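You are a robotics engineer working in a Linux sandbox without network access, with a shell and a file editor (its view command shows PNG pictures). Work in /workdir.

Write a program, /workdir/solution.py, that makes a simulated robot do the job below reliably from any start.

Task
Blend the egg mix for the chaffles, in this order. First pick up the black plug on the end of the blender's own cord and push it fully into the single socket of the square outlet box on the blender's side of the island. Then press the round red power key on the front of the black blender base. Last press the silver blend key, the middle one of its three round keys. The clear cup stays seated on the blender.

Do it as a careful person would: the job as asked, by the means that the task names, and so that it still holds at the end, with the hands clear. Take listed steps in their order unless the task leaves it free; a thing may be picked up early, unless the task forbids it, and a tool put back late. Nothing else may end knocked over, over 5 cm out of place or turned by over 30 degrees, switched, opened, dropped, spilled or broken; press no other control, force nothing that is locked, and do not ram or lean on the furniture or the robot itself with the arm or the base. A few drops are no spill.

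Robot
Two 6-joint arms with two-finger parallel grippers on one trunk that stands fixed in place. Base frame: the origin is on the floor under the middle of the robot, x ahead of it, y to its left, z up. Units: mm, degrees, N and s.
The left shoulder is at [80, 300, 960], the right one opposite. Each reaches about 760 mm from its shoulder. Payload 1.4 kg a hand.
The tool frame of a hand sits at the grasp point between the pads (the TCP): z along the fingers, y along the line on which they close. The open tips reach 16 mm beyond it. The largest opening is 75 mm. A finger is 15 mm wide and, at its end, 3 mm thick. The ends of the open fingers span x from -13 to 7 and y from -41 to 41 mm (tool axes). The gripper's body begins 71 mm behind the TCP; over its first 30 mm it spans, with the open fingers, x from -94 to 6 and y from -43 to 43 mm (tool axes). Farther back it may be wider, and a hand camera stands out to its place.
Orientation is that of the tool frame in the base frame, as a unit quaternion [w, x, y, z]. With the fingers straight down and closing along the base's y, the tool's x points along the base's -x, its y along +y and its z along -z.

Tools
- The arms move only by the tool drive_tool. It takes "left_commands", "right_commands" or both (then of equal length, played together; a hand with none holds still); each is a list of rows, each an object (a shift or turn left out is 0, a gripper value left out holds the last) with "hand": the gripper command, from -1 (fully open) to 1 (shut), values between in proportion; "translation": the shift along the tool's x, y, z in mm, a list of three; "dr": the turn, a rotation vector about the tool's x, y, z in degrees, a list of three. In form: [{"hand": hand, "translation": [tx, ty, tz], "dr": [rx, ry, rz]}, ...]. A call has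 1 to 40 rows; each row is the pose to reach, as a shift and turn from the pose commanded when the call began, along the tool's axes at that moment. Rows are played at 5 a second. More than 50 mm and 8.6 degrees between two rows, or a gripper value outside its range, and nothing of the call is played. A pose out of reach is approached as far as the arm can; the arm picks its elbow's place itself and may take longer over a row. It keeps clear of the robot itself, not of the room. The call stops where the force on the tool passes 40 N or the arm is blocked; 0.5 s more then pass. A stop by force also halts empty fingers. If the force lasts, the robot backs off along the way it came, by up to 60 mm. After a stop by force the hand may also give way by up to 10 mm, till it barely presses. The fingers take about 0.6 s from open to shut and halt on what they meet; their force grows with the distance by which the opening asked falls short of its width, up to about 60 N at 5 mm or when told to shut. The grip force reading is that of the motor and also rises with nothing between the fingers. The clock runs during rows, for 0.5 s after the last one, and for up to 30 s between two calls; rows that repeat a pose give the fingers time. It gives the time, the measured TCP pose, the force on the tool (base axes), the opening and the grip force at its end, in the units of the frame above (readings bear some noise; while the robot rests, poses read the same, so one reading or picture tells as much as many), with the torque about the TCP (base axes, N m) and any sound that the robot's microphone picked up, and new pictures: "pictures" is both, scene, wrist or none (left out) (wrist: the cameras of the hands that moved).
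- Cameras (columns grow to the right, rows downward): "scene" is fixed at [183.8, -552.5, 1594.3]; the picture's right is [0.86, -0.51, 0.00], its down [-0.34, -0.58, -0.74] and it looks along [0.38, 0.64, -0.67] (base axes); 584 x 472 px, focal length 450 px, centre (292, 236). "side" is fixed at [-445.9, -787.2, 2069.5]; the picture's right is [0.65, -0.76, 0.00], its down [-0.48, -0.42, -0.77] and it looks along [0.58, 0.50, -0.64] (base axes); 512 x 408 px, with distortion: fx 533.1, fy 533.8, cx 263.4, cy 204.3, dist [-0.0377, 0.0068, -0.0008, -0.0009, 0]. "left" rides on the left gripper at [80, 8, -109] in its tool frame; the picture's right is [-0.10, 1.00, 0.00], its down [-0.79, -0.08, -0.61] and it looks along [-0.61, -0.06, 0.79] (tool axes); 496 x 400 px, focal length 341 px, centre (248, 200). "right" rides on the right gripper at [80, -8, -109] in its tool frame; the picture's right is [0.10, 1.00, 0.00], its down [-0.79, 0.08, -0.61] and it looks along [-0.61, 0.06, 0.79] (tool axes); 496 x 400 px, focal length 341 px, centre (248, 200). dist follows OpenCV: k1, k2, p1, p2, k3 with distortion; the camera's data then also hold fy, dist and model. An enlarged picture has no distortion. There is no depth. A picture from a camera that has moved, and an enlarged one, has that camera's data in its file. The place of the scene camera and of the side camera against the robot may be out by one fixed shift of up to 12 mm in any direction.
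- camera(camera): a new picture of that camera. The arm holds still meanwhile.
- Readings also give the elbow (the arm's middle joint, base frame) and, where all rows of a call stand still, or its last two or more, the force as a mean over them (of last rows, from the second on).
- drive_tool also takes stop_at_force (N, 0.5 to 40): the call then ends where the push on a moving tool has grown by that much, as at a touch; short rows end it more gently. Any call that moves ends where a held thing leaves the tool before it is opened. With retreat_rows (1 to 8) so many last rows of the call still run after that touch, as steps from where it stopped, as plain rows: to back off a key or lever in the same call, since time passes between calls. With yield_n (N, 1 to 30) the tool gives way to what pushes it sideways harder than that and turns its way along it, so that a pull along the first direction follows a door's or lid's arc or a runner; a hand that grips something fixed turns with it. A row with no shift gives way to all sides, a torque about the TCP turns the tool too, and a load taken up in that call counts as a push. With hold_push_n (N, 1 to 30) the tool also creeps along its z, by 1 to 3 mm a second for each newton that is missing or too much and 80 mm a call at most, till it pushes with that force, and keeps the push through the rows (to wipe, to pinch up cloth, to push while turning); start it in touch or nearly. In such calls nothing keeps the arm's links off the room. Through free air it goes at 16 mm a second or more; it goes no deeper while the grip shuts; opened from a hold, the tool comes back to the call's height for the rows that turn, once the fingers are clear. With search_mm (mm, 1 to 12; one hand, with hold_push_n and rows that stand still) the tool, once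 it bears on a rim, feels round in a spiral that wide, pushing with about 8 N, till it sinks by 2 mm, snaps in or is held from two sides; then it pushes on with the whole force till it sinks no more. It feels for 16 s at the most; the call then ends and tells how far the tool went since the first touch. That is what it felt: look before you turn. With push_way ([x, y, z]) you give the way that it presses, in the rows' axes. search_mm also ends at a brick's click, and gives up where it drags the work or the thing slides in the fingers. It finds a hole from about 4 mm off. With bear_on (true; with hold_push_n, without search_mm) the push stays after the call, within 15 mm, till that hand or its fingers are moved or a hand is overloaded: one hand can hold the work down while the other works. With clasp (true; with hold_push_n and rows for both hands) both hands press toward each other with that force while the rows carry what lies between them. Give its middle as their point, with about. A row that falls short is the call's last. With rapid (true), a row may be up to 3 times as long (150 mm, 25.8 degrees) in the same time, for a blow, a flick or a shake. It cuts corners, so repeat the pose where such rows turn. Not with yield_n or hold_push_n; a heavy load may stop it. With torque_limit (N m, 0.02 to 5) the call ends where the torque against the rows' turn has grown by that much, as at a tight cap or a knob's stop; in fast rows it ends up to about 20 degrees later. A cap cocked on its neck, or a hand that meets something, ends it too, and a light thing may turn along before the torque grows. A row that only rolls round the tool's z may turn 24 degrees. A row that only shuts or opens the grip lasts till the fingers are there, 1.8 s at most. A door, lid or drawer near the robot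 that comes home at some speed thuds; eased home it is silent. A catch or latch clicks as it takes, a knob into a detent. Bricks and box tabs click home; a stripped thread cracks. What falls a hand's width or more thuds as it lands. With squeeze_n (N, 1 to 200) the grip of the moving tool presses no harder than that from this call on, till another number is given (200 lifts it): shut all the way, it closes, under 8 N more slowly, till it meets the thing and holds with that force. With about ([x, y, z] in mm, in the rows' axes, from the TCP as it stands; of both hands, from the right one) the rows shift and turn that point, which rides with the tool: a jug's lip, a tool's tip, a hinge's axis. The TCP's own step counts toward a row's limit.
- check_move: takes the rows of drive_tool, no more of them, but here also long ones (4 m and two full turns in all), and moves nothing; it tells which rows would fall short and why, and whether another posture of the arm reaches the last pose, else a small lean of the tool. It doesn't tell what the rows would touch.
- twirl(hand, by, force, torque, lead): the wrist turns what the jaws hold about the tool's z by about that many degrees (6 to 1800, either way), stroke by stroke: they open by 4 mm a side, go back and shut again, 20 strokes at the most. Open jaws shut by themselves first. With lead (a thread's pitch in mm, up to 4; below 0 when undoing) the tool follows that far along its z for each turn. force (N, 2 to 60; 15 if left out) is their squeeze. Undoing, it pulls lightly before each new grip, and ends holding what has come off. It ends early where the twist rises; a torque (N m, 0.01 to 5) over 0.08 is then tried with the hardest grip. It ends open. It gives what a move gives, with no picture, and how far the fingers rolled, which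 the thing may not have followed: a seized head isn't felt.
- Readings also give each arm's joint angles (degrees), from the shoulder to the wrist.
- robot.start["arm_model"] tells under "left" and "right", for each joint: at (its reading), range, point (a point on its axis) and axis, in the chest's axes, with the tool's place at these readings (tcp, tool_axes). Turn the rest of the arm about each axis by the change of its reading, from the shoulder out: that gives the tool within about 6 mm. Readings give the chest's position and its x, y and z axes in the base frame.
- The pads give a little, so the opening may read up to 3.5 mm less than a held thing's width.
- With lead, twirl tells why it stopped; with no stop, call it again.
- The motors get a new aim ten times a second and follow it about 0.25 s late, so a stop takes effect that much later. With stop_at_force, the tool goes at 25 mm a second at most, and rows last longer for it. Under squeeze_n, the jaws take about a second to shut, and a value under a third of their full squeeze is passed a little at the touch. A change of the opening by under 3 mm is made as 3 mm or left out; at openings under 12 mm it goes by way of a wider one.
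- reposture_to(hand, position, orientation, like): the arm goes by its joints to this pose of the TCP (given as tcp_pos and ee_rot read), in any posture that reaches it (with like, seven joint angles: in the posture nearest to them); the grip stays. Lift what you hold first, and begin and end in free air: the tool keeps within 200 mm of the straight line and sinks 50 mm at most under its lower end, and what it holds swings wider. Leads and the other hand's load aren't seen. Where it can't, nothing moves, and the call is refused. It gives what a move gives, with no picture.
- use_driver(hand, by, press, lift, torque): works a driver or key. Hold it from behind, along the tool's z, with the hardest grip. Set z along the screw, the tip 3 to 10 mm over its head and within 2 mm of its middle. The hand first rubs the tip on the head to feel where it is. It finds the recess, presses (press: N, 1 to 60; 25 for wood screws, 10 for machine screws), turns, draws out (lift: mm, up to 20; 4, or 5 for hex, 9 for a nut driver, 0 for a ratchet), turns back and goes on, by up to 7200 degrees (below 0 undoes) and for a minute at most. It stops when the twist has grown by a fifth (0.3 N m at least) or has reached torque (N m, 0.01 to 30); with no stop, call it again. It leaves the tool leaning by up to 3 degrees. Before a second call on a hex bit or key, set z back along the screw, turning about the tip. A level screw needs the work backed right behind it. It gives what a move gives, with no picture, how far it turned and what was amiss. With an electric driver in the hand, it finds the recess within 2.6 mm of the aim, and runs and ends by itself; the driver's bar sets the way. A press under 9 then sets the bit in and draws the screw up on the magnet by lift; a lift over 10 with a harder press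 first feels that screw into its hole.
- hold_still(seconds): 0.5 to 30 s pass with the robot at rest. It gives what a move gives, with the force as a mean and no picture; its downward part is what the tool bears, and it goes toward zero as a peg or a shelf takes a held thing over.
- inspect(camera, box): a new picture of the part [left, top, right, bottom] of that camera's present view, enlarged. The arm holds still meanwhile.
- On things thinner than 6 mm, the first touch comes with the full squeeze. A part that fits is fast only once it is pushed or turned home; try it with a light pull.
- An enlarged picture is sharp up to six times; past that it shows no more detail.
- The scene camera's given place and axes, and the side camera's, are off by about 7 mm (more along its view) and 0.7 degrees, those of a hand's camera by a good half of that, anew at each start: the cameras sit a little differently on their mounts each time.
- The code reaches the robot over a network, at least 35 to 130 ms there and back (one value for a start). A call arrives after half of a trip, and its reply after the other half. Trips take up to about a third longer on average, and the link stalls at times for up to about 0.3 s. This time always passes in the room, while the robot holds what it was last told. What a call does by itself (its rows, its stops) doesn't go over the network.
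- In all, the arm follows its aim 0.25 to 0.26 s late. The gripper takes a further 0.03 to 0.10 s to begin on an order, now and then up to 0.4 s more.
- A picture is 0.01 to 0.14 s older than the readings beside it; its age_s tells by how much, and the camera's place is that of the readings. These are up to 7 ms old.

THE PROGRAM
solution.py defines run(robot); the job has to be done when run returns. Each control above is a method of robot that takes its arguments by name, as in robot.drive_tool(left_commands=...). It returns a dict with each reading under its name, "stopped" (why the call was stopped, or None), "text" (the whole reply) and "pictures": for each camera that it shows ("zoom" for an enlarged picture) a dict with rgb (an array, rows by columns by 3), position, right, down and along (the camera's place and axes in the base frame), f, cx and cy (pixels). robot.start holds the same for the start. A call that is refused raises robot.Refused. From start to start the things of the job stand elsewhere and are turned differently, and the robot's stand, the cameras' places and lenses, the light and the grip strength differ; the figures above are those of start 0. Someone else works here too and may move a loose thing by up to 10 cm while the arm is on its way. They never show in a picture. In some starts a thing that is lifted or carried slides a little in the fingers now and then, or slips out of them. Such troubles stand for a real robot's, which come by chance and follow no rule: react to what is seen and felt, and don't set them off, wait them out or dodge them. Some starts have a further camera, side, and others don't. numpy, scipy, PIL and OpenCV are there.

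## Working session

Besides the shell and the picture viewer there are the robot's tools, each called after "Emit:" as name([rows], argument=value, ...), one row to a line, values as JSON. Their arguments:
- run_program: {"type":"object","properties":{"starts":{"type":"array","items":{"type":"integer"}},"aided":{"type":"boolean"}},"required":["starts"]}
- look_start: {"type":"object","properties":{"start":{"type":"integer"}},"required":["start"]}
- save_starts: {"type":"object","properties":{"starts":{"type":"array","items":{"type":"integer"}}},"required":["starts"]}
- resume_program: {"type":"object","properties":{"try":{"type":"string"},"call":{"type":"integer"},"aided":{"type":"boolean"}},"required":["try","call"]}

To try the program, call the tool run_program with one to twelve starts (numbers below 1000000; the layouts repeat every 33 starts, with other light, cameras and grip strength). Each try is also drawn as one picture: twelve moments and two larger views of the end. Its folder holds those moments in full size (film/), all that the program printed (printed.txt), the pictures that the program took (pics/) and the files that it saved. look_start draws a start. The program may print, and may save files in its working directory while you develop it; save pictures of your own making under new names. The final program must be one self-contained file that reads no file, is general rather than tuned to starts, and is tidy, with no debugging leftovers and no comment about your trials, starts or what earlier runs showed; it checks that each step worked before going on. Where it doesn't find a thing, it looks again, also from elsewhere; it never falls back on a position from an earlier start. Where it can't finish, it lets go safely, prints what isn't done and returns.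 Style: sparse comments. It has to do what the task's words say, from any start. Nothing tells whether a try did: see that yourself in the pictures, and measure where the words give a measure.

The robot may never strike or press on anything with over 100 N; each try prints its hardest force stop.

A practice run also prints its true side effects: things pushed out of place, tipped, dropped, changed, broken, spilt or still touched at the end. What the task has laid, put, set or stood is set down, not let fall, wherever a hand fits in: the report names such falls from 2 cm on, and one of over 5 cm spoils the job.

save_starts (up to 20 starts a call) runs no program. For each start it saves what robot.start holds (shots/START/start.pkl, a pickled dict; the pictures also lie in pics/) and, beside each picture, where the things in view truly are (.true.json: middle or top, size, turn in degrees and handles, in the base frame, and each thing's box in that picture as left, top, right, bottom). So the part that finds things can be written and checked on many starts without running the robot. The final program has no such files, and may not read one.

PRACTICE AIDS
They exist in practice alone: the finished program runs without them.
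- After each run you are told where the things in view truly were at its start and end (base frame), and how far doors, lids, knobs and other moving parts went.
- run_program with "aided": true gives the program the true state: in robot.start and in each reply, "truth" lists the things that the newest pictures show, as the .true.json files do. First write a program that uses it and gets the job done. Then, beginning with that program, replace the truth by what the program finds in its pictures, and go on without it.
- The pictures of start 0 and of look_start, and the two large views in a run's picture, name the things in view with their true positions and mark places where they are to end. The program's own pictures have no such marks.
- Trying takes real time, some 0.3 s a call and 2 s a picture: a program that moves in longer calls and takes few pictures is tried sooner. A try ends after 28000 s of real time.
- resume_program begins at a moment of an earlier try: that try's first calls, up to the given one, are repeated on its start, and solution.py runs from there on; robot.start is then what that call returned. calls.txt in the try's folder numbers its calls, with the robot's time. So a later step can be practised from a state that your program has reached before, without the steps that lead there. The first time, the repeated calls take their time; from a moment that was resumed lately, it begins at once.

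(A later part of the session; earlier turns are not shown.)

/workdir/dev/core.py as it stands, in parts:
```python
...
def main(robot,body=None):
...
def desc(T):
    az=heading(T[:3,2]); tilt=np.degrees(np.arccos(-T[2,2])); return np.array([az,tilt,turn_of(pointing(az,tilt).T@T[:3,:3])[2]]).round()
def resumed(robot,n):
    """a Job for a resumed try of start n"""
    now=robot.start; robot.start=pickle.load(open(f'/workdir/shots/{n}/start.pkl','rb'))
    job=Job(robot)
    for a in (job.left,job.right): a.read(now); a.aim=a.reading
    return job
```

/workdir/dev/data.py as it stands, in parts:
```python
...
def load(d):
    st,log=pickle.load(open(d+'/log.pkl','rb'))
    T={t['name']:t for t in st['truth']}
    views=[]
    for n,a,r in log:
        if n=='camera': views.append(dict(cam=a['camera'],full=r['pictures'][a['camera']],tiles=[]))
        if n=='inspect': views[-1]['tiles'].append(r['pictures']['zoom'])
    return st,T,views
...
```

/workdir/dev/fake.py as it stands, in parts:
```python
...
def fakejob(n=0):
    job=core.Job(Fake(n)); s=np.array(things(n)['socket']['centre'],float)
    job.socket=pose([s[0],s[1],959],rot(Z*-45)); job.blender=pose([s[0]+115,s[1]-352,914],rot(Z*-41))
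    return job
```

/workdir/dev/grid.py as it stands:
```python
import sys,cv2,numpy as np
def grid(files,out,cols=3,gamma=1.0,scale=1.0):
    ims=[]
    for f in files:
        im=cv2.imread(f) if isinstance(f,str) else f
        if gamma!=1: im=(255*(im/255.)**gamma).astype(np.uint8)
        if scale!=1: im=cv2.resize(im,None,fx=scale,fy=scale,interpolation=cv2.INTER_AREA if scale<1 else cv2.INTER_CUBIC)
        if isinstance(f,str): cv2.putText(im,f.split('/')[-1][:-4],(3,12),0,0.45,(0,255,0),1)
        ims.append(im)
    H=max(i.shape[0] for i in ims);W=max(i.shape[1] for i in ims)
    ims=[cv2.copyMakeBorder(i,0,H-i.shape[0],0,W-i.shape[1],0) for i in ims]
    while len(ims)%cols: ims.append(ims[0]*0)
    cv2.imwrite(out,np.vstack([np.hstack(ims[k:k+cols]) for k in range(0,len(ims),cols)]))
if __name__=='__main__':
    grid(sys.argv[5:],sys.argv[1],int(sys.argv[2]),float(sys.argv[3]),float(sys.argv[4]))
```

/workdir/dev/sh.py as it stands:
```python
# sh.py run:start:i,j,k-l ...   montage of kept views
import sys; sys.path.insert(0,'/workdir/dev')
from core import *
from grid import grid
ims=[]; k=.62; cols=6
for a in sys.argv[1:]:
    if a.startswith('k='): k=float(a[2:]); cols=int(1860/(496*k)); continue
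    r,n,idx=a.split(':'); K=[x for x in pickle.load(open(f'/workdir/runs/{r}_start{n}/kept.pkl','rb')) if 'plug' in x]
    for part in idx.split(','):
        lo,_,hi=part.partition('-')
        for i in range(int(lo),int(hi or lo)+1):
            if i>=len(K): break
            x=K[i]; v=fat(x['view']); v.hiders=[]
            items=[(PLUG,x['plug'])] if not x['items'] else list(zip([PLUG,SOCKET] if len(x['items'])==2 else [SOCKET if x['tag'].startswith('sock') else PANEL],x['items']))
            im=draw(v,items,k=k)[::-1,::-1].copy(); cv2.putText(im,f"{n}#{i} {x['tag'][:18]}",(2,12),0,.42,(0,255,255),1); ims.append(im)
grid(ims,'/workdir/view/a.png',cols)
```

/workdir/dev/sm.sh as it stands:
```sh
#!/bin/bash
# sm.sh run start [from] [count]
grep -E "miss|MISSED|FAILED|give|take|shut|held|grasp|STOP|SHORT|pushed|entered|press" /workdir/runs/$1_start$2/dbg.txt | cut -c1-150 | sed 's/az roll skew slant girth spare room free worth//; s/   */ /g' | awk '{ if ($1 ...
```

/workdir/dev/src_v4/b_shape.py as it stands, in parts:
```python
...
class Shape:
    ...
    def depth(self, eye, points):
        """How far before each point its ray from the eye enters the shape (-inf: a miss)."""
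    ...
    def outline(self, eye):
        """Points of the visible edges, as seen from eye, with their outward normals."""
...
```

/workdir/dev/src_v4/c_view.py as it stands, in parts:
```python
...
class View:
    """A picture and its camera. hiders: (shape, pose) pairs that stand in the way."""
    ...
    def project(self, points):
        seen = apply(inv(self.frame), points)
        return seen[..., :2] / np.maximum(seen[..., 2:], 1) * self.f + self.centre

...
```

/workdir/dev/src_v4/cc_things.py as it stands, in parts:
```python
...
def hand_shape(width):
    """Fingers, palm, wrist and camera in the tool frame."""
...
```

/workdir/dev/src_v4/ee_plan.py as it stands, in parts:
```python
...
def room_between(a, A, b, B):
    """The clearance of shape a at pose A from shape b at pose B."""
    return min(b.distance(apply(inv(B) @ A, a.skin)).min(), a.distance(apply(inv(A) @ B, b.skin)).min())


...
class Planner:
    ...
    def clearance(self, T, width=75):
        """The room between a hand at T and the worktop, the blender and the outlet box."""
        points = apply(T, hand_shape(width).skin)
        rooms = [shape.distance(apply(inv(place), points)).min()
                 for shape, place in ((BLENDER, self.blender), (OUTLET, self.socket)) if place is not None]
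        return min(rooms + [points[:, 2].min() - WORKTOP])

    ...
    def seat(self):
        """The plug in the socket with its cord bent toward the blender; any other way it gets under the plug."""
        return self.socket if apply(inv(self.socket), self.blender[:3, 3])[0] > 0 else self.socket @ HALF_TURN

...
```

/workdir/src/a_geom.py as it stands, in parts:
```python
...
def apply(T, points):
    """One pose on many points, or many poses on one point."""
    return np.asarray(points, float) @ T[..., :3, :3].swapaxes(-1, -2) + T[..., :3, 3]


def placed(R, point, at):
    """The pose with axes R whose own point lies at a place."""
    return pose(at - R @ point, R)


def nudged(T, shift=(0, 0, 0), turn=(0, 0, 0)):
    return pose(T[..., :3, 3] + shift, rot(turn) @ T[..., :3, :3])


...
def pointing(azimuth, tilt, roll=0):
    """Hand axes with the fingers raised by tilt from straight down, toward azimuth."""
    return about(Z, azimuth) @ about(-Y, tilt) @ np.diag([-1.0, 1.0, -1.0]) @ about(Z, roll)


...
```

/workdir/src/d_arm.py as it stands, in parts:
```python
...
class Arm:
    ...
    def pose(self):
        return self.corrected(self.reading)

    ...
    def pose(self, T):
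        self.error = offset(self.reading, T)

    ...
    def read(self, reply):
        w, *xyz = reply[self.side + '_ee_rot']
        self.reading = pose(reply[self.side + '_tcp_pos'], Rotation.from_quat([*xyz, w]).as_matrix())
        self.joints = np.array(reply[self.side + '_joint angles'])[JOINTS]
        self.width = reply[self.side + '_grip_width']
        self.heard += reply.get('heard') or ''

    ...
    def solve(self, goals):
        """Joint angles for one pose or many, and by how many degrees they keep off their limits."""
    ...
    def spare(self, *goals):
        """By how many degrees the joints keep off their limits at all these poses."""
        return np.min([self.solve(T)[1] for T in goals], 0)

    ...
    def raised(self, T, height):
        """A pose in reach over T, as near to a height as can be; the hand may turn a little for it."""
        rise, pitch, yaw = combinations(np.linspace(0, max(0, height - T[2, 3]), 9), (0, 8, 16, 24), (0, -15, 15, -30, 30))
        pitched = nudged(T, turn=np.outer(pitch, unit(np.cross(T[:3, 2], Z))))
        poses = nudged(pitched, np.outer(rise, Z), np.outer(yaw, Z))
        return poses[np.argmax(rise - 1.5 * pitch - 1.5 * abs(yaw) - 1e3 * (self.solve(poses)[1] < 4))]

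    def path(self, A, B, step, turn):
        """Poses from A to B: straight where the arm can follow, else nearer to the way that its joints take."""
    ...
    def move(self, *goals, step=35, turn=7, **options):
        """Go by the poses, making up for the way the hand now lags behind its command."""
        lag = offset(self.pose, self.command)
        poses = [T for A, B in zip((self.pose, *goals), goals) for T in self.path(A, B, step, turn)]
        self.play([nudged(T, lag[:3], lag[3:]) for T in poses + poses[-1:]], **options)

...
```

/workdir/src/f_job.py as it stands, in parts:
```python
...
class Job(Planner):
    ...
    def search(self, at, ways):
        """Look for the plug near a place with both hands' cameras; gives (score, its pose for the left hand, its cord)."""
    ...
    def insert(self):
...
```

View /workdir/view/a.png

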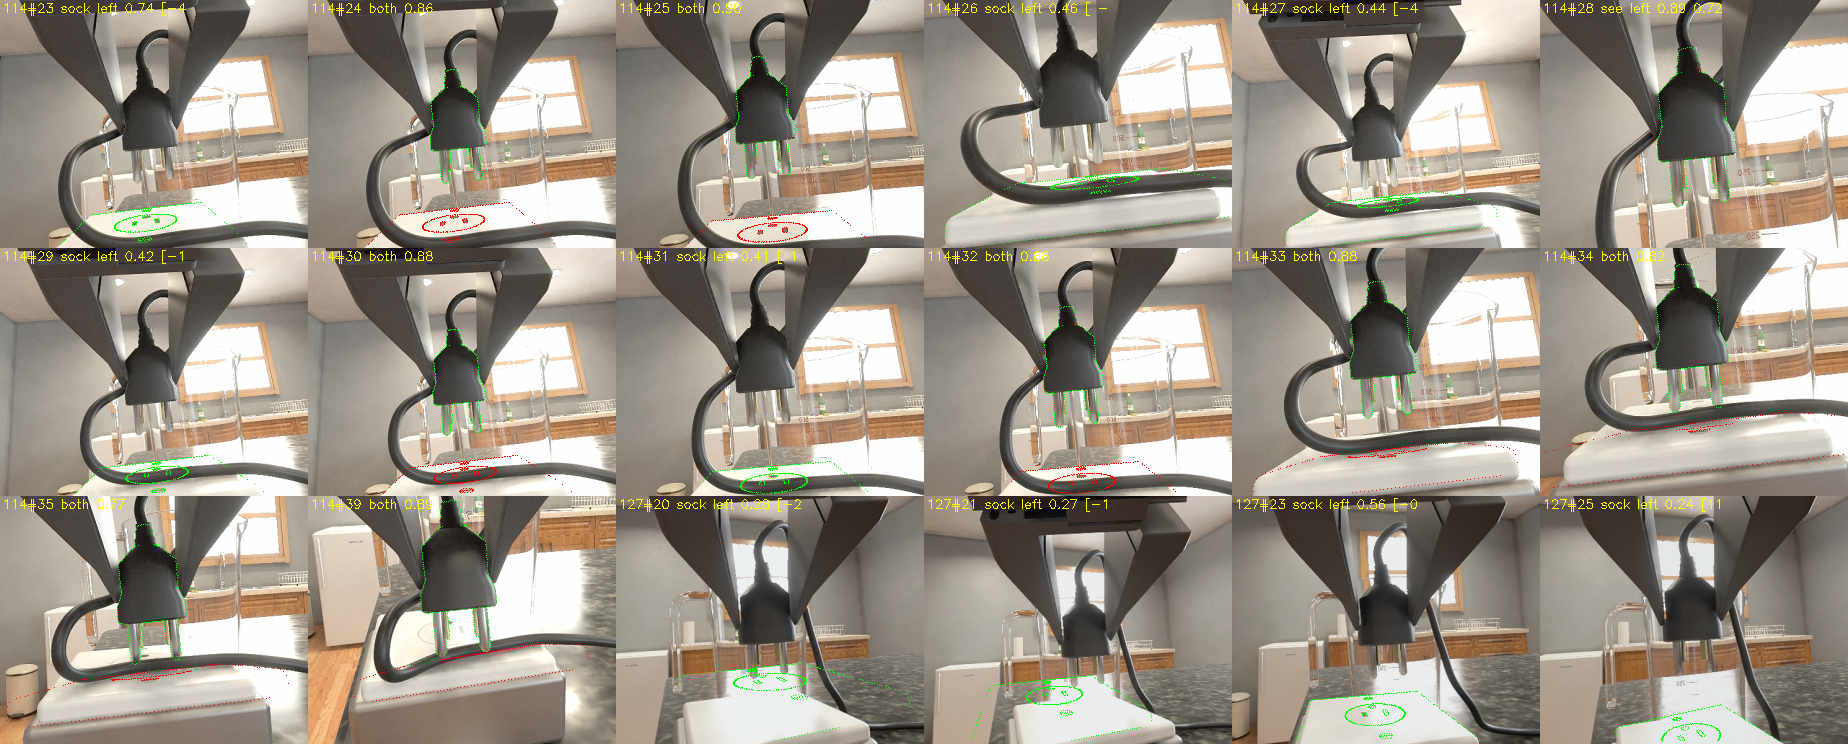

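```bash
cd /workdir; for r in 027 028 029 030 031 032 033; do for d in runs/${r}_start*; do [ -f $d/dbg.txt ] || continue; python - $d <<'E'
import sys,re
d=sys.argv[1]; t=open(d+'/dbg.txt').read().split('\n'); n=int(d.split('start')[1])
out=[];g=None;tw=None;first=None
for l in t:
    m=re.search(r'twist (-?[\d.]+)',l)
    if m: tw=float(m.group(1)); first=tw if first is None else first
    m=re.search(r'shut ([\d.]+)',l)
    if m: g=float(m.group(1))
    if 'cannot be lined' in l and 'MISSED' in l: out.append(f'X{g:.0f}/{tw:.0f}')
    if 'entered' in l: out.append(f'e{g:.0f}/{tw:.0f}')
    if l.startswith('pushed'): out.append('P'+('!' if 'snap' in l else ''))
if any(o[1:3] in('29','30','31') for o in out if o[0] in 'Xe') or n%33 in (15,17): print(d[5:],n%33,first,' '.join(out))
E
done; done
```

```text
027_start17 17 -176.0 e29/-156 P P!
027_start28 28 77.0 e29/-116 P!
028_start17 17 None 
029_start17 17 None 
030_start10 10 -104.0 e29/-105 P!
030_start15 15 -196.0 e29/-172 P!
030_start3 3 -112.0 e29/-111 P P P!
030_start7 7 -155.0 e30/-152 P!
031_start81 15 -193.0 e29/-158 e29/-158 P!
031_start85 19 -146.0 e30/-142 P!
031_start93 27 -133.0 e29/-131 e29/-131 e29/-131 e29/-131 P!
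031_start95 29 -126.0 e29/-125 P!
031_start96 30 -167.0 e29/-165 P!
032_start81 15 None 
033_start114 15 -195.0 X29/-93 X29/-92
033_start116 17 -174.0 X29/-91 e29/-91 e29/-91 P P P!
033_start127 28 80.0 X30/-101 X30/-88 e30/-127 P!
033_start81 15 -194.0 
```

```bash
cd /workdir/dev; cat fake.py | head -30; cat > t30.py <<'E'
from fake import *
job=fakejob(0)
L,R=job.left,job.right
for sx,sy in ((589,313),(660,313),(624,349),(624,278)):
  job.socket=pose([sx,sy,959],rot(Z*-45)); job.blender=pose([sx+115,sy-352,914],rot(Z*-41))
  for sl in (50,):
    grasp=placed(pointing(90,sl),PAD,WAIST); plug=nudged(job.seat,Z*23); hand=plug@grasp
    print(sx,sy,sl,desc(hand),'spare',L.spare(hand,nudged(hand,Z*-23),nudged(hand,Z*50)).round(),'joints',L.solve(hand)[0].round())
    at=job.socket[:3,3]+Z*20; res=[]
    for az,dip,dist in itertools.product(range(60,111,5),(10,16,22,30,40),(230,270,320,370,430,500)):
        eye=at-rot(Z*az)@rot(Y*dip)@X*dist
        for up in (66,58,50):
          Rm=pointing(az,up-dip); T=pose(eye-Rm@R.mount[:3,3],Rm)
          if R.spare(T)<3: continue
          c=job.clearance(T)
          if c<30: continue
          room=room_between(hand_shape(75),T,hand_shape(30),hand)
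          vis=[]
          for sh,P in ((SOCKET,job.socket),(PLUG,plug)):
            pts=apply(P,sh.outline(apply(inv(P),eye))[0]); b=inv(hand)
            vis.append((hand_shape(30).depth(apply(b,eye),apply(b,pts))<0).mean())
          res.append((round(min(vis),2),az,dip,dist,up,round(c),round(room),np.round(vis,2)))
    for r in sorted(res,key=lambda r:-r[0])[:4]: print('   ',r)
    for r in sorted([r for r in res if r[4]==66 and r[5]>45 and r[2]>=22],key=lambda r:-r[0])[:3]: print('  * ',r)
E
python t30.py
```

```text
import sys; sys.path.insert(0,'/workdir/dev')
from core import *
import core
class Fake:
    def __init__(s,n=0): s.start=pickle.load(open(f'/workdir/shots/{n}/start.pkl','rb')); s.truth={}; s.clock=0
def things(n):
    j=json.load(open(f'/workdir/shots/{n}/pics/000_scene.true.json'))
    return {t['name']:t for t in (j if isinstance(j,list) else j['things'])}
def fakejob(n=0):
    job=core.Job(Fake(n)); s=np.array(things(n)['socket']['centre'],float)
    job.socket=pose([s[0],s[1],959],rot(Z*-45)); job.blender=pose([s[0]+115,s[1]-352,914],rot(Z*-41))
    return job
calib left 0.94 [-1.6  1.4 -2.6  0.   0.1 -0. ]
calib right 0.96 [-0.4  0.6 -3.6  0.   0.1 -0. ]
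589 313 50 [45. 50.  0.] spare 24.0 joints [  8.  33.  65.  46. 128.  40.]
    (np.float64(0.82), 60, 10, 320, 66, 94, 4, array([1. , 0.8]))
    (np.float64(0.81), 60, 10, 370, 66, 113, 44, array([1. , 0.8]))
    (np.float64(0.81), 60, 10, 370, 58, 99, 40, array([1. , 0.8]))
    (np.float64(0.81), 60, 10, 430, 66, 123, 89, array([1. , 0.8]))
  *  (np.float64(0.75), 60, 22, 500, 66, 156, 109, array([0.9, 0.8]))
660 313 50 [45. 50.  0.] spare -100.0 joints [  7.  62.  14.  68. 127.  39.]
    (np.float64(0.81), 60, 10, 430, 66, 123, 89, array([1. , 0.8]))
    (np.float64(0.81), 60, 10, 430, 58, 109, 82, array([1. , 0.8]))
    (np.float64(0.8), 60, 10, 500, 66, 136, 145, array([1. , 0.8]))
    (np.float64(0.8), 60, 10, 500, 58, 121, 129, array([1. , 0.8]))
624 349 50 [45. 50.  0.] spare 3.0 joints [  3.  42.  51.  49. 125.  36.]
    (np.float64(0.81), 60, 10, 430, 66, 123, 89, array([1. , 0.8]))
    (np.float64(0.81), 60, 10, 430, 58, 109, 82, array([1. , 0.8]))
    (np.float64(0.8), 60, 10, 500, 66, 136, 145, array([1. , 0.8]))
    (np.float64(0.8), 60, 10, 500, 58, 121, 129, array([1. , 0.8]))
624 278 50 [45. 50.  0.] spare -100.0 joints [ 11.  48.  40.  59. 130.  44.]
    (np.float64(0.82), 60, 10, 320, 66, 94, 4, array([1. , 0.8]))
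    (np.float64(0.81), 60, 10, 370, 66, 113, 44, array([1. , 0.8]))
    (np.float64(0.81), 60, 10, 370, 58, 99, 40, array([1. , 0.8]))
    (np.float64(0.81), 60, 10, 430, 66, 123, 89, array([1. , 0.8]))
```

```bash
cd /workdir/dev; cat > t30.py <<'E'
from fake import *
job=fakejob(0)
L,R=job.left,job.right
for sx,sy in ((589,313),(660,313),(624,349),(624,278)):
  job.socket=pose([sx,sy,959],rot(Z*-45)); job.blender=pose([sx+115,sy-352,914],rot(Z*-41))
  for sl in (46,50,54,58,62):
    grasp=placed(pointing(90,sl),PAD,WAIST); 
    print(sx,sy,sl,'spare',[int(L.spare(nudged(job.seat,Z*h)@grasp)) for h in (-20,0,25,40,70)],end=' | ')
  print()
  for sl in (56,):
    grasp=placed(pointing(90,sl),PAD,WAIST); plug=nudged(job.seat,Z*23); hand=plug@grasp
    at=job.socket[:3,3]+Z*20; res=[]
    for az,dip,dist in itertools.product(range(70,111,5),(10,16,22,30,40),(230,270,320,370,430,500)):
        eye=at-rot(Z*az)@rot(Y*dip)@X*dist
        for up in (66,):
          Rm=pointing(az,up-dip); T=pose(eye-Rm@R.mount[:3,3],Rm)
          if R.spare(T)<3: continue
          c=job.clearance(T)
          if c<40: continue
          room=room_between(hand_shape(75),T,hand_shape(30),hand)
          vis=[]
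          for sh,P in ((SOCKET,job.socket),(PLUG,plug)):
            pts=apply(P,sh.outline(apply(inv(P),eye))[0]); b=inv(hand)
            vis.append((hand_shape(30).depth(apply(b,eye),apply(b,pts))<0).mean())
          res.append((az,dip,dist,round(c),round(room),*np.round(vis,2).tolist()))
    for dip in (16,22,30):
        print('   ',[max([r for r in res if r[1]==dip and r[2]==d],default=None) for d in (320,370,430)])
E
python t30.py
```

```text
calib left 0.94 [-1.6  1.4 -2.6  0.   0.1 -0. ]
calib right 0.96 [-0.4  0.6 -3.6  0.   0.1 -0. ]
589 313 46 spare [41, 36, 30, 25, 15] | 589 313 50 spare [46, 43, 37, 33, 24] | 589 313 54 spare [43, 43, 43, 40, 33] | 589 313 58 spare [40, 40, 40, 40, 40] | 589 313 62 spare [37, 37, 37, 37, 37] | 
    [None, None, (70, 16, 430, 77, 73, 1.0, 0.71)]
    [None, None, None]
    [None, None, None]
660 313 46 spare [-100, -100, -100, -100, -100] | 660 313 50 spare [19, 5, -100, -100, -100] | 660 313 54 spare [31, 24, 10, -100, -100] | 660 313 58 spare [40, 35, 26, 20, -100] | 660 313 62 spare [38, 38, 37, 32, 19] | 
    [None, None, None]
    [None, None, None]
    [None, None, None]
624 349 46 spare [38, 33, 23, 13, -100] | 624 349 50 spare [46, 41, 34, 28, 8] | 624 349 54 spare [46, 46, 43, 38, 27] | 624 349 58 spare [43, 43, 43, 43, 37] | 624 349 62 spare [40, 40, 40, 40, 40] | 
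    [None, None, None]
    [None, None, None]
    [None, None, None]
624 278 46 spare [29, 22, -100, -100, -100] | 624 278 50 spare [37, 32, 22, 13, -100] | 624 278 54 spare [41, 40, 33, 27, 6] | 624 278 58 spare [37, 37, 37, 37, 25] | 624 278 62 spare [34, 34, 34, 34, 34] | 
    [None, None, None]
    [None, None, None]
    [None, None, None]
```

```bash
cd /workdir/dev; A=""; for x in 027:17 030:15 031:81 030:7 031:96 031:85 031:95 030:3 031:93 030:10 027:28 033:119; do r=${x%:*}; s=${x#*:}; i=$(grep -m1 -oE "#[0-9]+ sock left" ../runs/${r}_start$s/dbg.txt | grep -oE "[0-9]+"); [ -z "$i" ] && i=$(grep -m1 -oE "#[0-9]+ sock" ../runs/${r}_start$s/dbg.txt | grep -oE "[0-9]+"); A="$A $x:$i"; done; echo $A; python sh.py k=.62 $A
```

```text
027:17:21 030:15:42 031:81:24 030:7:7 031:96:11 031:85:7 031:95:11 030:3:7 031:93:14 030:10:8 027:28:17 033:119:32
```

View /workdir/view/a.png

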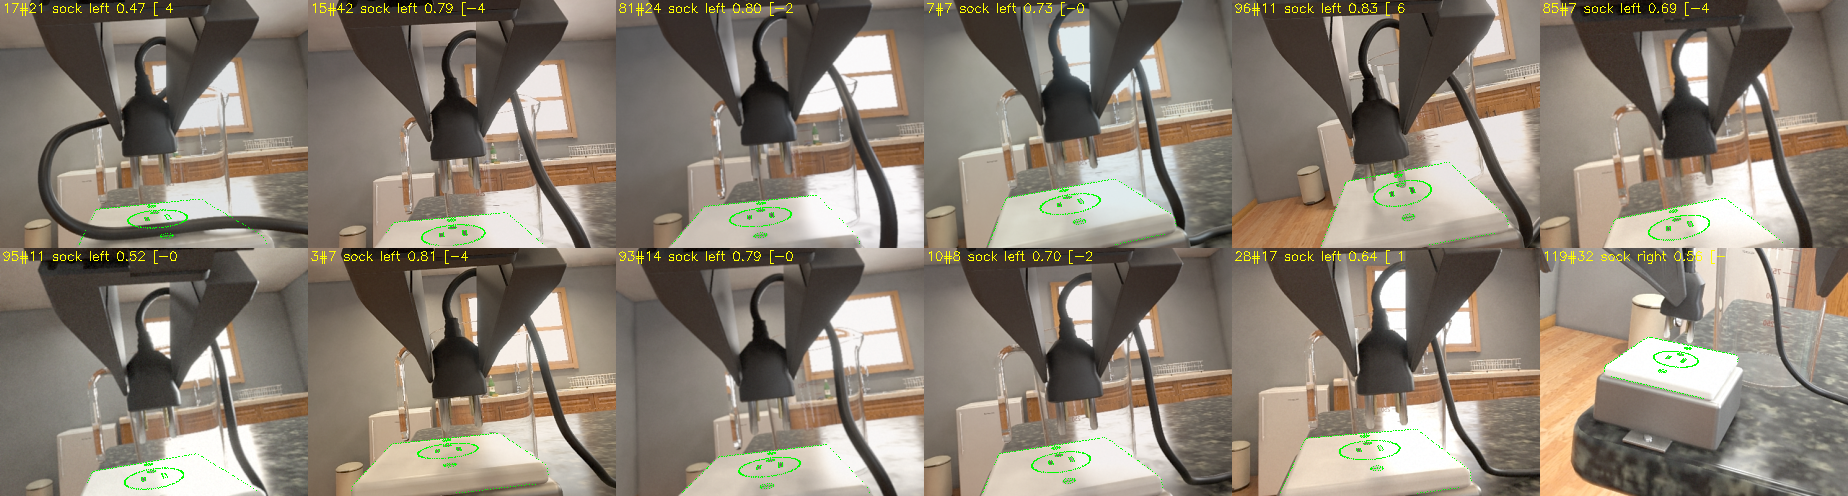

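```bash
cd /workdir; dev/sm.sh 031 81 | cut -c1-140 | grep -vE "press|^\[" | head -20; echo; dev/sm.sh 030 15 | cut -c1-140 | grep -vE "press|^\[" | head -24; cd dev; python sh.py k=.62 031:81:7-18 033:114:7-18
```

```text
 grasp az -2 tilt 62 roll -90 at 59 skew 0 slant 48 girth 9 spare 19 room 9 free 12 sight 0.9 worth -11 twist -193
 grasp az -2 tilt 62 roll -90 at 59 skew 0 slant 49 girth 9 spare 19 room 13 free 12 sight 0.9 worth -11 twist -195
 grasp az -2 tilt 62 roll -90 at 59 skew 0 slant 49 girth 9 spare 19 room 14 free 12 sight 0.9 worth -11 twist -197
72s shut 4.0 | true [604. 139. 932.] 38.0 69
 held [ 0.8 -0.2 60.5] 48.5 [ 0.2 -1. -0.1] twist -183.82
 give L [ -74. 67. -151.] R [60. 90. 45.] cord [ 0.2 0.9 -0.3] hook [-0.6 0.4 0.7] pad -14.01 2
 held [-6.4 -1.1 58.4] 40.21 [ 0.1 -1. -0. ] twist -178.51
96s shut 22.3 | true [ 544. 79. 1075.] -30.0 109
 held [ -0.1 1.5 -13.7] -155.05 [ 1. 0. -0.] twist -184.08
 take L [-47. 90. -90.] R [50. 90. 90.] cord [ 0.3 1. -0. ] hook [-0. 0. 1.] [-213. -94. 160.] 30
 held [ -0.2 1.4 -13.6] -154.57 [ 1. 0. -0.] twist -153.35
STOP left stopped in row 7 (left hand): the arm was blocked (hand on something outside); the commanded pose is now the measured one
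MISSED the plug went out of sight
STOP left stopped in row 5 (left hand): the force on the tool passed its limit at 40 N (the readings are from after the stop); the commanded
 take L [-47. 91. -90.] R [50. 90. 90.] cord [ 0.3 1. -0. ] hook [-0. 0. 1.] [-213. -94. 160.] 30
 held [ -0.2 1.4 -13.7] -154.79 [ 1. 0. -0.] twist -152.3
124s shut 29.1 | true [ 535. 77. 1075.] -102.0 91
 held [-0.5 -1.8 19.7] 61.89 [-1. -0. 0.] twist -157.72
SHORT left [ -5.7 -2.9 -28.4 -0.3 4.7 -0.8] [ 4.7 30.6 77.3 20.1 130. 28.5] [43. 58. 2.] [44. 44. 44. 44. 44. 45. 45. 45. 46. 46. 47. 45. 
153s entered rel [-0.1 0.6 15.2] yaw -0.1 lean [ 0.3 -0.7] | true [ 0.7 -0.7 16.5] 133.0 2

 grasp az -22 tilt 66 roll -90 at 59 skew 0 slant 31 girth 9 spare 33 room 11 free 12 sight 0.8 worth -10 twist -196
MISSED the plug cannot be gripped where it lies
 grasp az -26 tilt 62 roll -90 at 59 skew 0 slant 25 girth 9 spare 37 room 10 free 11 sight 0.7 worth -10 twist -131
 grasp az -30 tilt 62 roll -90 at 59 skew 3 slant 28 girth 9 spare 40 room 17 free 13 sight 0.8 worth -13 twist -143
 grasp az -30 tilt 58 roll -90 at 59 skew 2 slant 24 girth 9 spare 42 room 22 free 14 sight 0.7 worth -12 twist -147
MISSED the plug gives way before the fingers
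 grasp az -18 tilt 62 roll -90 at 59 skew 1 slant 34 girth 9 spare 31 room 8 free 12 sight 0.8 worth -10 twist -195
 grasp az -18 tilt 62 roll -90 at 59 skew 0 slant 34 girth 9 spare 31 room 13 free 11 sight 0.8 worth -11 twist -194
 grasp az -18 tilt 62 roll -90 at 59 skew 0 slant 33 girth 9 spare 31 room 14 free 11 sight 0.8 worth -10 twist -193
200s shut 4.2 | true [609. 132. 929.] 35.0 66
 held [ 4. 0.6 59.1] 34.71 [ 0.3 -1. -0.2] twist -194.07
 give L [ -76. 73. -152.] R [80. 80. 45.] cord [ 0.2 1. -0.2] hook [-0.7 0.2 0.7] pad -12.0 1
 held [ 3.8 0.8 59.7] 32.02 [ 0.2 -1. -0.1] twist -185.41
224s shut 22.4 | true [ 516. 107. 1068.] -16.0 100
STOP left stopped in row 9 (left hand): the force on the tool passed its limit at 40 N (the readings are from after the stop); the commanded
 held [ -0.1 1.8 -12. ] -179.09 [ 1. -0. -0.] twist -182.43
 take L [-61. 91. -91.] R [60. 90. 90.] cord [ 0.5 0.9 -0. ] hook [0. 0. 1.] [-209. -94. 160.] 30
 held [ -0.1 2. -11.7] -179.11 [ 1. -0. -0.] twist -165.78
241s shut 29.2 | true [ 541. 75. 1087.] -159.0 90
 held [-0.4 -0.5 19.3] 63.7 [-1. 0. -0.] twist -171.71
269s entered rel [-0.4 -0.6 8. ] yaw 1.4 lean [0. 0.3] | true [0. 0. 8.5] 135.0 0
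STOP left stopped in row 14 (left hand): the arm was blocked; the commanded pose is now the measured one
pushed 29 snap -0.51
SHORT left [ 0.4 -0.9 23.9 0.1 -0.1 0.5] [ 11.4 22.3 89.6 20.1 135.6 34.2] [43. 62. -2.] [42. 41. 40. 39. 38. 38.] {'stops so far': '2, the 
```

View /workdir/view/a.png

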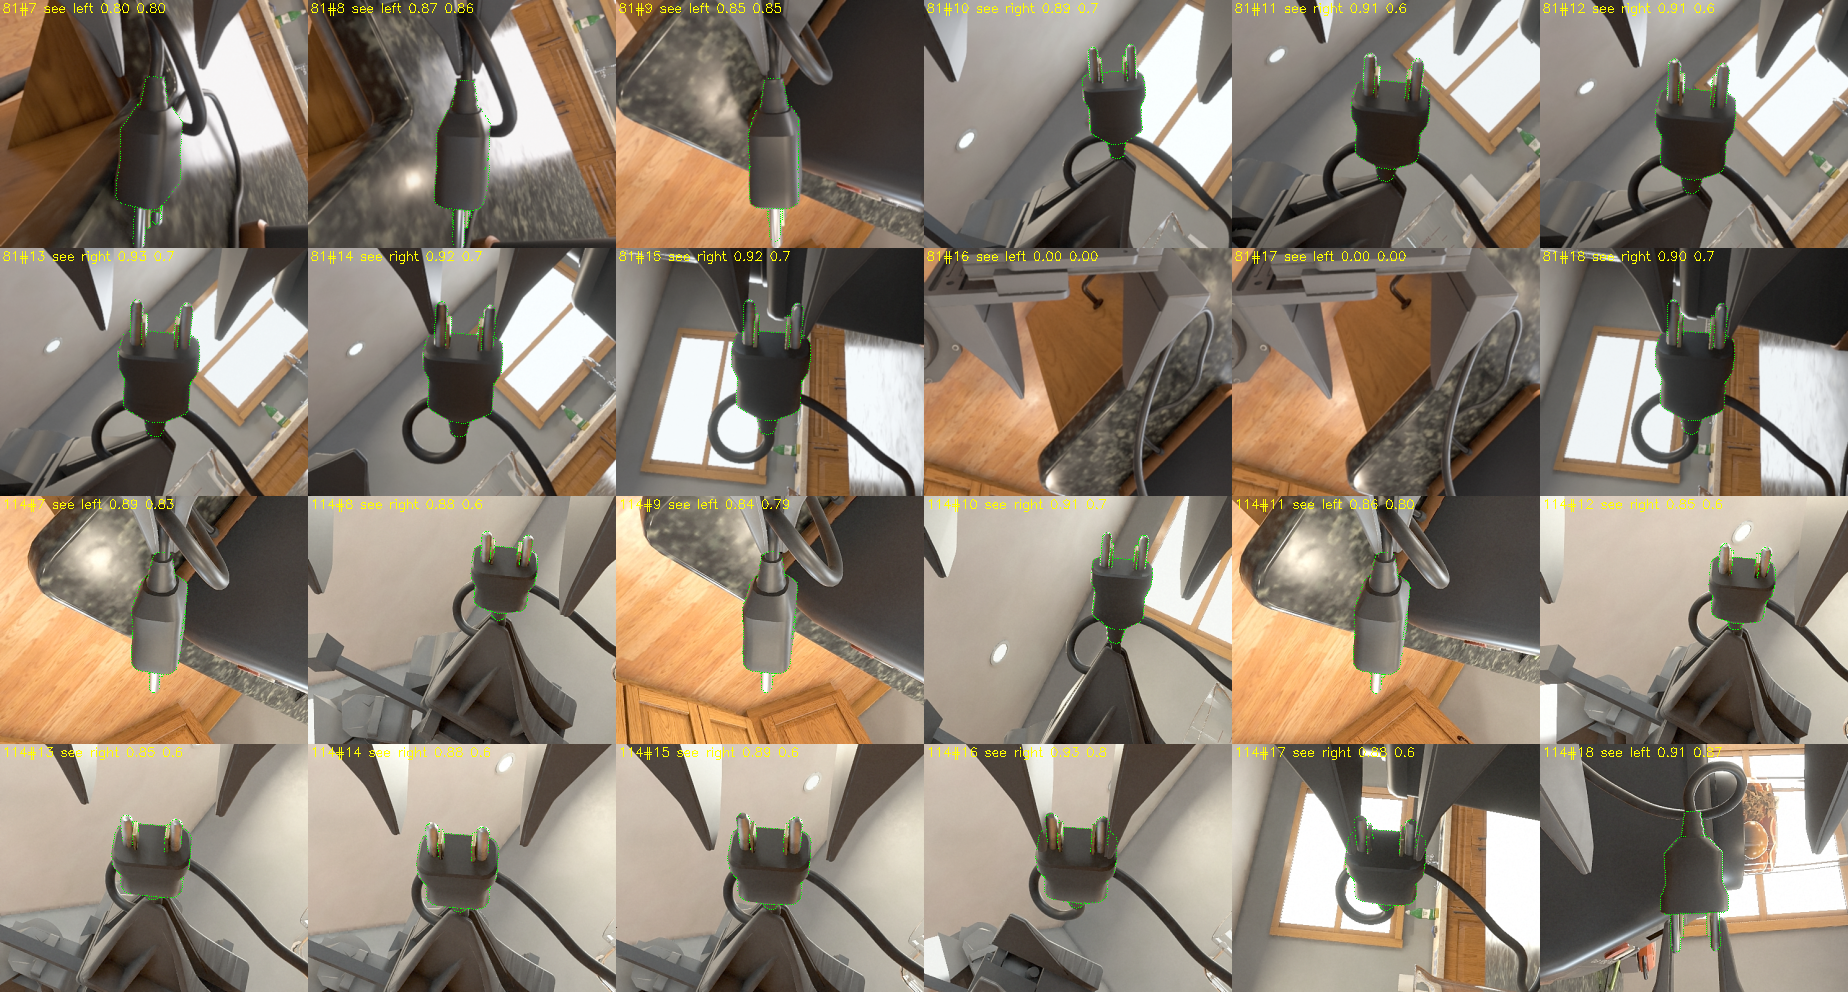

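```bash
cd /workdir; cat dev/devsol.py; ls dev; sed -n 1,80p dev/core.py; grep -n "" runs/033_start114/calls.txt | sed -n '88,104p' | cut -c1-120
```

```text
import sys; sys.path.insert(0,'/workdir/dev')
import core
run=core.main
__pycache__
build.py
cord0.py
cord1.py
core.py
data.py
devsol.py
ds.py
e1.py
e2.py
e3.py
e4.py
e5.py
e6.py
ed.py
err.py
exp.py
fake.py
findplug.py
fingfit.py
grid.py
keyrect.py
keys.py
keys2.py
keys3.py
kin.py
lib.py
mont.py
one.sh
p1.py
p2.py
p3.py
pf.pkl
plugfit.py
prep.py
prep2.py
rec.py
sf.pkl
sh.py
sm.sh
sockfit.py
solution_v1.py
src_v1
src_v2
src_v3
src_v4
stiff.py
summ.py
survey.pkl
t1.py
t10.py
t11.py
t12.py
t13.py
t14.py
t15.py
t16.py
t17.py
t2.py
t20.py
t21.py
t22.py
t23.py
t3.py
t30.py
t31.py
t32.py
t33.py
t34.py
t4.py
t5.py
t6.py
t7.py
t8.py
t9.py
tune.py
import glob as _g, time as _t
_t0=_t.time()
def dbg(*a):
    import numpy as np
    print(*[round(float(x),2) if isinstance(x,(float,np.floating)) else x for x in a],file=DBGF,flush=True)
import sys; DBGF=sys.stdout
for _f in sorted(_g.glob('/workdir/src/*.py')): exec(compile(open(_f).read(),_f,'exec'))
np.set_printoptions(precision=1,suppress=True,linewidth=200)
import json,pickle
def pic(f):
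    p=json.load(open(f[:-3]+'json')); p={k:np.array(v) for k,v in p.items()}; p['rgb']=cv2.imread(f)[:,:,::-1].copy(); return p
def draw(v,items,k=1,gamma=.7,crop=None):
    im=(255*(v.rgb[:,:,::-1]/255.)**gamma).astype(np.uint8)
    if k!=1: im=cv2.resize(im,None,fx=k,fy=k,interpolation=cv2.INTER_CUBIC if k>1 else cv2.INTER_AREA)
    im=np.ascontiguousarray(im)
    for (sh,T),c in zip(items,[(0,255,0),(0,0,255),(255,255,0),(255,0,255),(0,255,255)]*9):
        P=apply(T,sh.outline(apply(inv(T),v.eye))[0]); s=v.shows(P) if not any(sh is h[0] for h in v.hiders) else np.ones(len(P),bool)
        for u in (v.project(P[s])+.5)*k-.5: cv2.circle(im,(int(round(u[0])),int(round(u[1]))),0 if k<2 else 1,c,-1)
    if crop:
        sh,T=items[0]; u=(v.project(apply(T,sh.middle))+.5)*k
        im=cv2.getRectSubPix(im,crop,(float(round(u[0]))+.5,float(round(u[1]))+.5))
    return im
def slim(v): return dict(rgb=v.rgb,f=v.f,cx=v.centre[0]+.5,cy=v.centre[1]+.5,frame=v.frame,hand=v.hiders[0][1] if v.hiders else None)
def fat(p,w=75): return View(p,p['frame'],[(finger_shape(w,1),p['hand']),(PALM,p['hand'])] if p['hand'] is not None else [])
KEPT=[]; SHOTS=[]
def keep(tag,view,**k): KEPT.append(dict(tag=tag,view=slim(view),width=75,truth=dict(ROBOT.truth),**k))
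def tr(tag,job,plug=None,view=None,items=None,pts=None):
    T=job.robot.truth; t=T.get('blender plug'); s=''
    if tag=='survey' and t:
        s=f"S {job.socket[:2,3]-T['socket']['centre'][:2]} {heading(job.socket[:3,0]):.1f} K {job.panel[:2,3]-T['blend key']['handles'][0][:2]} {heading(job.panel[:3,0]):.1f}"
    elif tag.startswith(('press','after')) and t: s=str([T[k]['now'] for k in('power key','blend key','pulse key') if k in T])
    elif tag.startswith(('panel','sock')): pass
    else:
        if plug is not None:
            c=apply(plug,Z*14.5); s=f"at {c} yaw {heading(plug[:3,0]):.0f} tilt {np.degrees(np.arccos(plug[2,2])):.0f}"
            if tag.startswith(('both','entered')): s=f"rel {apply(inv(job.socket),plug[:3,3])} yaw {heading(plug[:3,0])-heading(job.socket[:3,0]):.1f} lean {np.degrees(job.socket[:3,:3].T@plug[:3,2])[:2]}"
        if t:
            c=np.array(t['centre'])
            if tag.startswith(('both','entered')): c=rot(Z*45)@(c-T['socket']['centre']-Z*25.5)
            s+=f" | true {c} {t['yaw']} {t['tilt']}"
            if tag.startswith('see'):
                a=job.left if 'left' in tag else job.right
                s+=f" ERR {apply(plug,Z*14.5)-c} RAW {apply(a.reading@inv(a.pose)@plug,Z*14.5)-c} {desc(a.reading)}"
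    dbg(f'{job.robot.clock:.0f}s',f'#{len(SHOTS)}' if view is not None else '',tag,s)
    if view is not None:
        im=draw(view,items or [(PLUG,plug)],k=.62)
        for u in ([] if pts is None else view.project(pts)*.62): cv2.circle(im,tuple(u.round().astype(int)),1,(0,255,255),-1)
        im=im[::-1,::-1].copy(); cv2.putText(im,f'{len(SHOTS)} {tag[:24]}',(2,12),0,.42,(0,255,255),1); SHOTS.append(im)
        KEPT.append(dict(tag=tag,view=slim(view),plug=plug,items=[T_ for _,T_ in items or []],truth=dict(T),width=(job.left.width,job.right.width)))
def main(robot,body=None):
    global DBGF,ROBOT
    from rec import Rec
    from grid import grid
    DBGF=open('dbg.txt','w'); ROBOT=Rec(robot)
    try: (body or run)(ROBOT)
    finally:
        if SHOTS: grid(SHOTS[:48],'shots.png',6)
        pickle.dump(KEPT,open('kept.pkl','wb'))
        dbg('cpu',_t.process_time(),'real',_t.time()-_t0,'heard',ROBOT.heard)
def desc(T):
    az=heading(T[:3,2]); tilt=np.degrees(np.arccos(-T[2,2])); return np.array([az,tilt,turn_of(pointing(az,tilt).T@T[:3,:3])[2]]).round()
def resumed(robot,n):
    """a Job for a resumed try of start n"""
    now=robot.start; robot.start=pickle.load(open(f'/workdir/shots/{n}/start.pkl','rb'))
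    job=Job(robot)
    for a in (job.left,job.right): a.read(now); a.aim=a.reading
    return job
88:88 135.1 s inspect
89:89 141.6 s drive_tool
90:90 142.7 s drive_tool
91:91 142.8 s inspect
92:92 145.8 s drive_tool
93:93 145.9 s inspect
94:94 148.3 s drive_tool
95:95 148.4 s inspect
96:96 149.9 s drive_tool
97:97 150.0 s inspect
98:98 152.2 s drive_tool
99:99 153.2 s drive_tool
100:100 153.3 s inspect
101:101 154.4 s drive_tool
102:102 158.4 s drive_tool
103:103 159.4 s drive_tool
104:104 159.5 s inspect
```

```bash
cd /workdir; cat dev/rec.py; sed -n '78,90p' runs/033_start114/calls.txt; ls runs/033_start114 runs/033_start114/pics | head -30; cat dev/exp.py | head -40
```

```text
import pickle
class Rec:
    """wraps robot; logs calls"""
    def __init__(s,r):
        s.r=r; s.start=dict(r.start); s.log=[]; s.Refused=r.Refused; s.truth={}; s.clock=0; s.heard=[]
        if 'arm_model' not in s.start:
            st=pickle.load(open('/workdir/shots/0/start.pkl','rb'))
            s.start['arm_model']=st['arm_model']
        s.note(s.start)
    def note(s,r):
        for t in r.get('truth',[]) or []: s.truth[t['name']]=t
        s.clock=r.get('clock',s.clock)
        if r.get('heard'): s.heard.append((s.clock,r['heard']))
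    def __getattr__(s,n):
        f=getattr(s.r,n)
        def g(**k):
            r=f(**k); s.note(r); return r
        return g
78 121.3 s inspect
79 122.7 s drive_tool
80 122.8 s inspect
81 124.0 s drive_tool
82 125.0 s drive_tool
83 125.2 s inspect
84 126.8 s drive_tool
85 128.2 s drive_tool
86 130.6 s drive_tool
87 135.0 s drive_tool
88 135.1 s inspect
89 141.6 s drive_tool
90 142.7 s drive_tool
runs/033_start114:
calls.txt
dbg.txt
film
film.png
kept.pkl
pics
printed.txt
shots.png
solution.py

runs/033_start114/pics:
000_left.json
000_left.png
000_right.json
000_right.png
000_scene.json
000_scene.png
000_side.json
000_side.png
005_left.json
005_left.png
006_zoom.json
006_zoom.png
008_right.json
008_right.png
009_zoom.json
009_zoom.png
013_zoom.json
013_zoom.png
from core import *
from rec import Rec
def zoom(r,cam,at,size,hiders=()):
    v=View(r.camera(camera=cam)['pictures'][cam]); u=v.project(at)
    h=min(max(size*v.f/np.linalg.norm(at-v.eye)/v.size[1],1/6),1)*v.size/2
    u=np.clip(u,h,v.size-h)
    return View(r.inspect(camera=cam,box=[int(x) for x in np.r_[u-h,u+h].round()])['pictures']['zoom'],hiders)
def search(v,sh,T,n,step,**k):
    best=[]
    for i in range(-n,n+1):
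        for j in range(-n,n+1):
            A,_=fit([v],sh,nudged(T,v.frame[:3,:2]@[i*step,j*step]),blur=(3,2,1.2,.7,.4,.2),**k); best.append((support(v,sh,A)[0],A))
    return max(best,key=lambda b:b[0])
class Seer:
    def __init__(s,r,S): s.r=r; s.S=S; s.reg=None; s.grip=None
    def __call__(s,L,tag=''):
        S=s.S; v=zoom(s.r,'left',S[:3,3]+Z*25,95); B=(3,2,1.2,.7,.4,.2); sc=0
        if s.reg is not None: T=fit([v],SOCKET,s.reg,trust=(10,3),blur=B)[0]; sc=support(v,SOCKET,T)[0]
        if sc<.5: sc,T=search(v,SOCKET,S,2,4,trust=(10,3))
        s.reg=T; v.shift(S@inv(T)); H=S@inv(T)@L.pose
        if s.grip is None: _,P=search(v,PLUG,pose(H[:3,3]-Z*17,S[:3,:3]),2,3,trust=(10,6))
        else: P=fit([v],PLUG,H@s.grip,trust=(10,6),blur=B)[0]
        s.grip=inv(H)@P; t=s.r.truth['blender plug']
        print(tag,f's{sc:.2f} p{support(v,PLUG,P)[0]:.2f}',offset(S,P),'true',np.array(t['centre'])-S[:3,3]-Z*14.5,t['yaw'],t['tilt'])
        return P
def extra(r): return {k:v for k,v in r.items() if not k.startswith(('left','right','chest','stopped in','stops so','clock')) and k not in('text','truth','pictures') and v}
```

```bash
cd /workdir; cat > dev/x1.py <<'E'
from core import *
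import core
from grid import grid
IMS=[]
def shot(job,tag):
    r=job.robot; L=job.left; p=(L.pose@L.held)[:3,3]
    for cam in ('scene',):
        v=View(r.start0['pictures'][cam]); u=v.project((p+job.blender[:3,3]+Z*60+Y*150)/2); h=v.size*0.21
        u=np.clip(u,h,v.size-h)
        im=r.inspect(camera=cam,box=[int(x) for x in np.r_[u-h,u+h].round()])['pictures']['zoom']['rgb']
        im=cv2.resize((255*(im[:,:,::-1]/255.)**.6).astype(np.uint8),(308,248),interpolation=cv2.INTER_AREA); cv2.putText(im,tag,(2,12),0,.45,(0,255,255),1); IMS.append(im)
    im=r.camera(camera='left')['pictures']['left']['rgb']
    IMS.append(cv2.resize((255*(im[::-1,::-1,::-1]/255.)**.6).astype(np.uint8),(308,248),interpolation=cv2.INTER_AREA))
    grid(IMS,'x.png',6); print(tag,desc(L.pose),p.round(),L.joints.round(),L.width)
def setup(robot,n=15,az=90,sl=64):
    job=resumed(robot,n); robot.start0=robot.start
    s=np.array(json.load(open(f'/workdir/shots/{n}/pics/000_scene.true.json'))and[t for t in (lambda j:j if isinstance(j,list) else j['things'])(json.load(open(f'/workdir/shots/{n}/pics/000_scene.true.json'))) if t['name']=='socket'][0]['centre'],float)
    job.socket=pose([s[0],s[1],959],rot(Z*-45)); job.blender=pose([s[0]+115,s[1]-352,914],rot(Z*-41))
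    job.left.held=inv(placed(pointing(az,sl),PAD,WAIST)); job.errors=np.zeros(6),np.zeros(6)
    return job
def body(robot):
    job=setup(robot); left=job.left
    seated=job.seat@inv(left.held)
    halfway=nudged(seated,job.blender[:3,:3]@[120,-50,0])
    shot(job,'start')
    left.move(left.raised(left.pose,WORKTOP+215),step=30); shot(job,'up')
    left.move(left.raised(halfway,WORKTOP+225),step=30); shot(job,'half')
    left.move(left.raised(seated,WORKTOP+180),step=30); shot(job,'over')
    left.move(nudged(seated,Z*70),step=30); shot(job,'70')
    T=left.raised(seated,WORKTOP+200)
    left.move(T)
    for t in (30,60):
        G=placed(rot(Z*t)@T[:3,:3],PAD,apply(T,PAD)+[-80,0,0]); print(left.spare(G)); left.move(G); shot(job,f'turn{t}')
    left.move(T); shot(job,'back')
    left.move(nudged(seated,Z*45),step=30); shot(job,'45')
E
cat > solution.py <<'E'
import sys; sys.path.insert(0,'/workdir/dev')
import core,x1
def run(r): core.main(r,x1.body)
E
```

```text
(no output)
```

Emit:
resume_program(try="033_start114", call=88, aided=true)

```text
start 114: the program ran to its end; ended at 154 s after 27 calls; force stops 0; side effects: blender plug is still touched; blender cord is still touched; picture: runs/034_start114/film.png
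truly, at the start (base frame, mm): blender plug middle [600.0, 139.0, 929.0], turned 33.0 degrees; socket middle [624.0, 349.0, 948.0], turned 135.0 degrees; power key middle [655.0, -51.0, 1016.0], slid to -0.0 (shut 0.0, open 2.0); blend key middle [682.0, -75.0, 1016.0], slid to -0.0 (shut 0.0, open 2.0); blender cord middle [669.0, 151.0, 928.0]; measuring jug middle [747.0, 422.0, 986.0], turned 135.0 degrees; pulse key middle [710.0, -98.0, 1016.0], slid to -0.0 (shut 0.0, open 2.0)
truly, at the end (base frame, mm): blender plug middle [628.0, 345.0, 1019.0], turned 136.0 degrees; socket middle [624.0, 349.0, 948.0], turned 135.0 degrees; power key middle [655.0, -51.0, 1016.0], slid to -0.0 (shut 0.0, open 2.0); blend key middle [682.0, -75.0, 1016.0], slid to -0.0 (shut 0.0, open 2.0); blender cord middle [647.0, 237.0, 965.0]; measuring jug middle [747.0, 422.0, 986.0], turned 135.0 degrees; blender lid middle [756.0, 10.0, 1107.0], turned 139.0 degrees; blender base middle [740.0, -3.0, 1020.0], turned 139.0 degrees; pulse key middle [710.0, -98.0, 1016.0], slid to -0.0 (shut 0.0, open 2.0); blender cup middle [756.0, 10.0, 1195.0], turned 139.0 degrees
truly, parts that move: power key slides from 0 (shut) to 2 (open) mm: -0 at the start, -0 to -0 on the way, -0 at the end; blend key slides from 0 (shut) to 2 (open) mm: -0 at the start, -0 to -0 on the way, -0 at the end; pulse key slides from 0 (shut) to 2 (open) mm: -0 at the start, -0 to -0 on the way, -0 at the end
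start [-61.  92. -85.] [ 524.   62. 1087.] [  6.  25. 106. -45.  36.  88.] 29.2
up [-61.  91. -87.] [ 528.   62. 1113.] [  6.  23. 101. -36.  36.  88.] 29.2
half [44. 89. -2.] [ 686.  236. 1130.] [ 21.  46.  46.   2. 155.   4.] 29.2
over [45. 64. -0.] [ 628.  346. 1070.] [  6.  36.  51.  42. 135.  29.] 29.2
70 [45. 65. -1.] [ 623.  352. 1031.] [  6.  31.  67.  29. 135.  29.] 29.2
-100.0
turn30 [61. 64. -1.] [ 575.  349. 1097.] [  9.  46.  20.  79. 148.  52.] 29.2
-100.0
turn60 [62. 64. -1.] [ 578.  348. 1094.] [  9.  48.  19.  80. 148.  53.] 29.2
back [48. 62.  4.] [ 609.  322. 1073.] [ 10.  39.  42.  54. 138.  32.] 29.2
45 [44. 65. -2.] [ 628.  349. 1015.] [  6.  31.  72.  23. 135.  28.] 29.2
```

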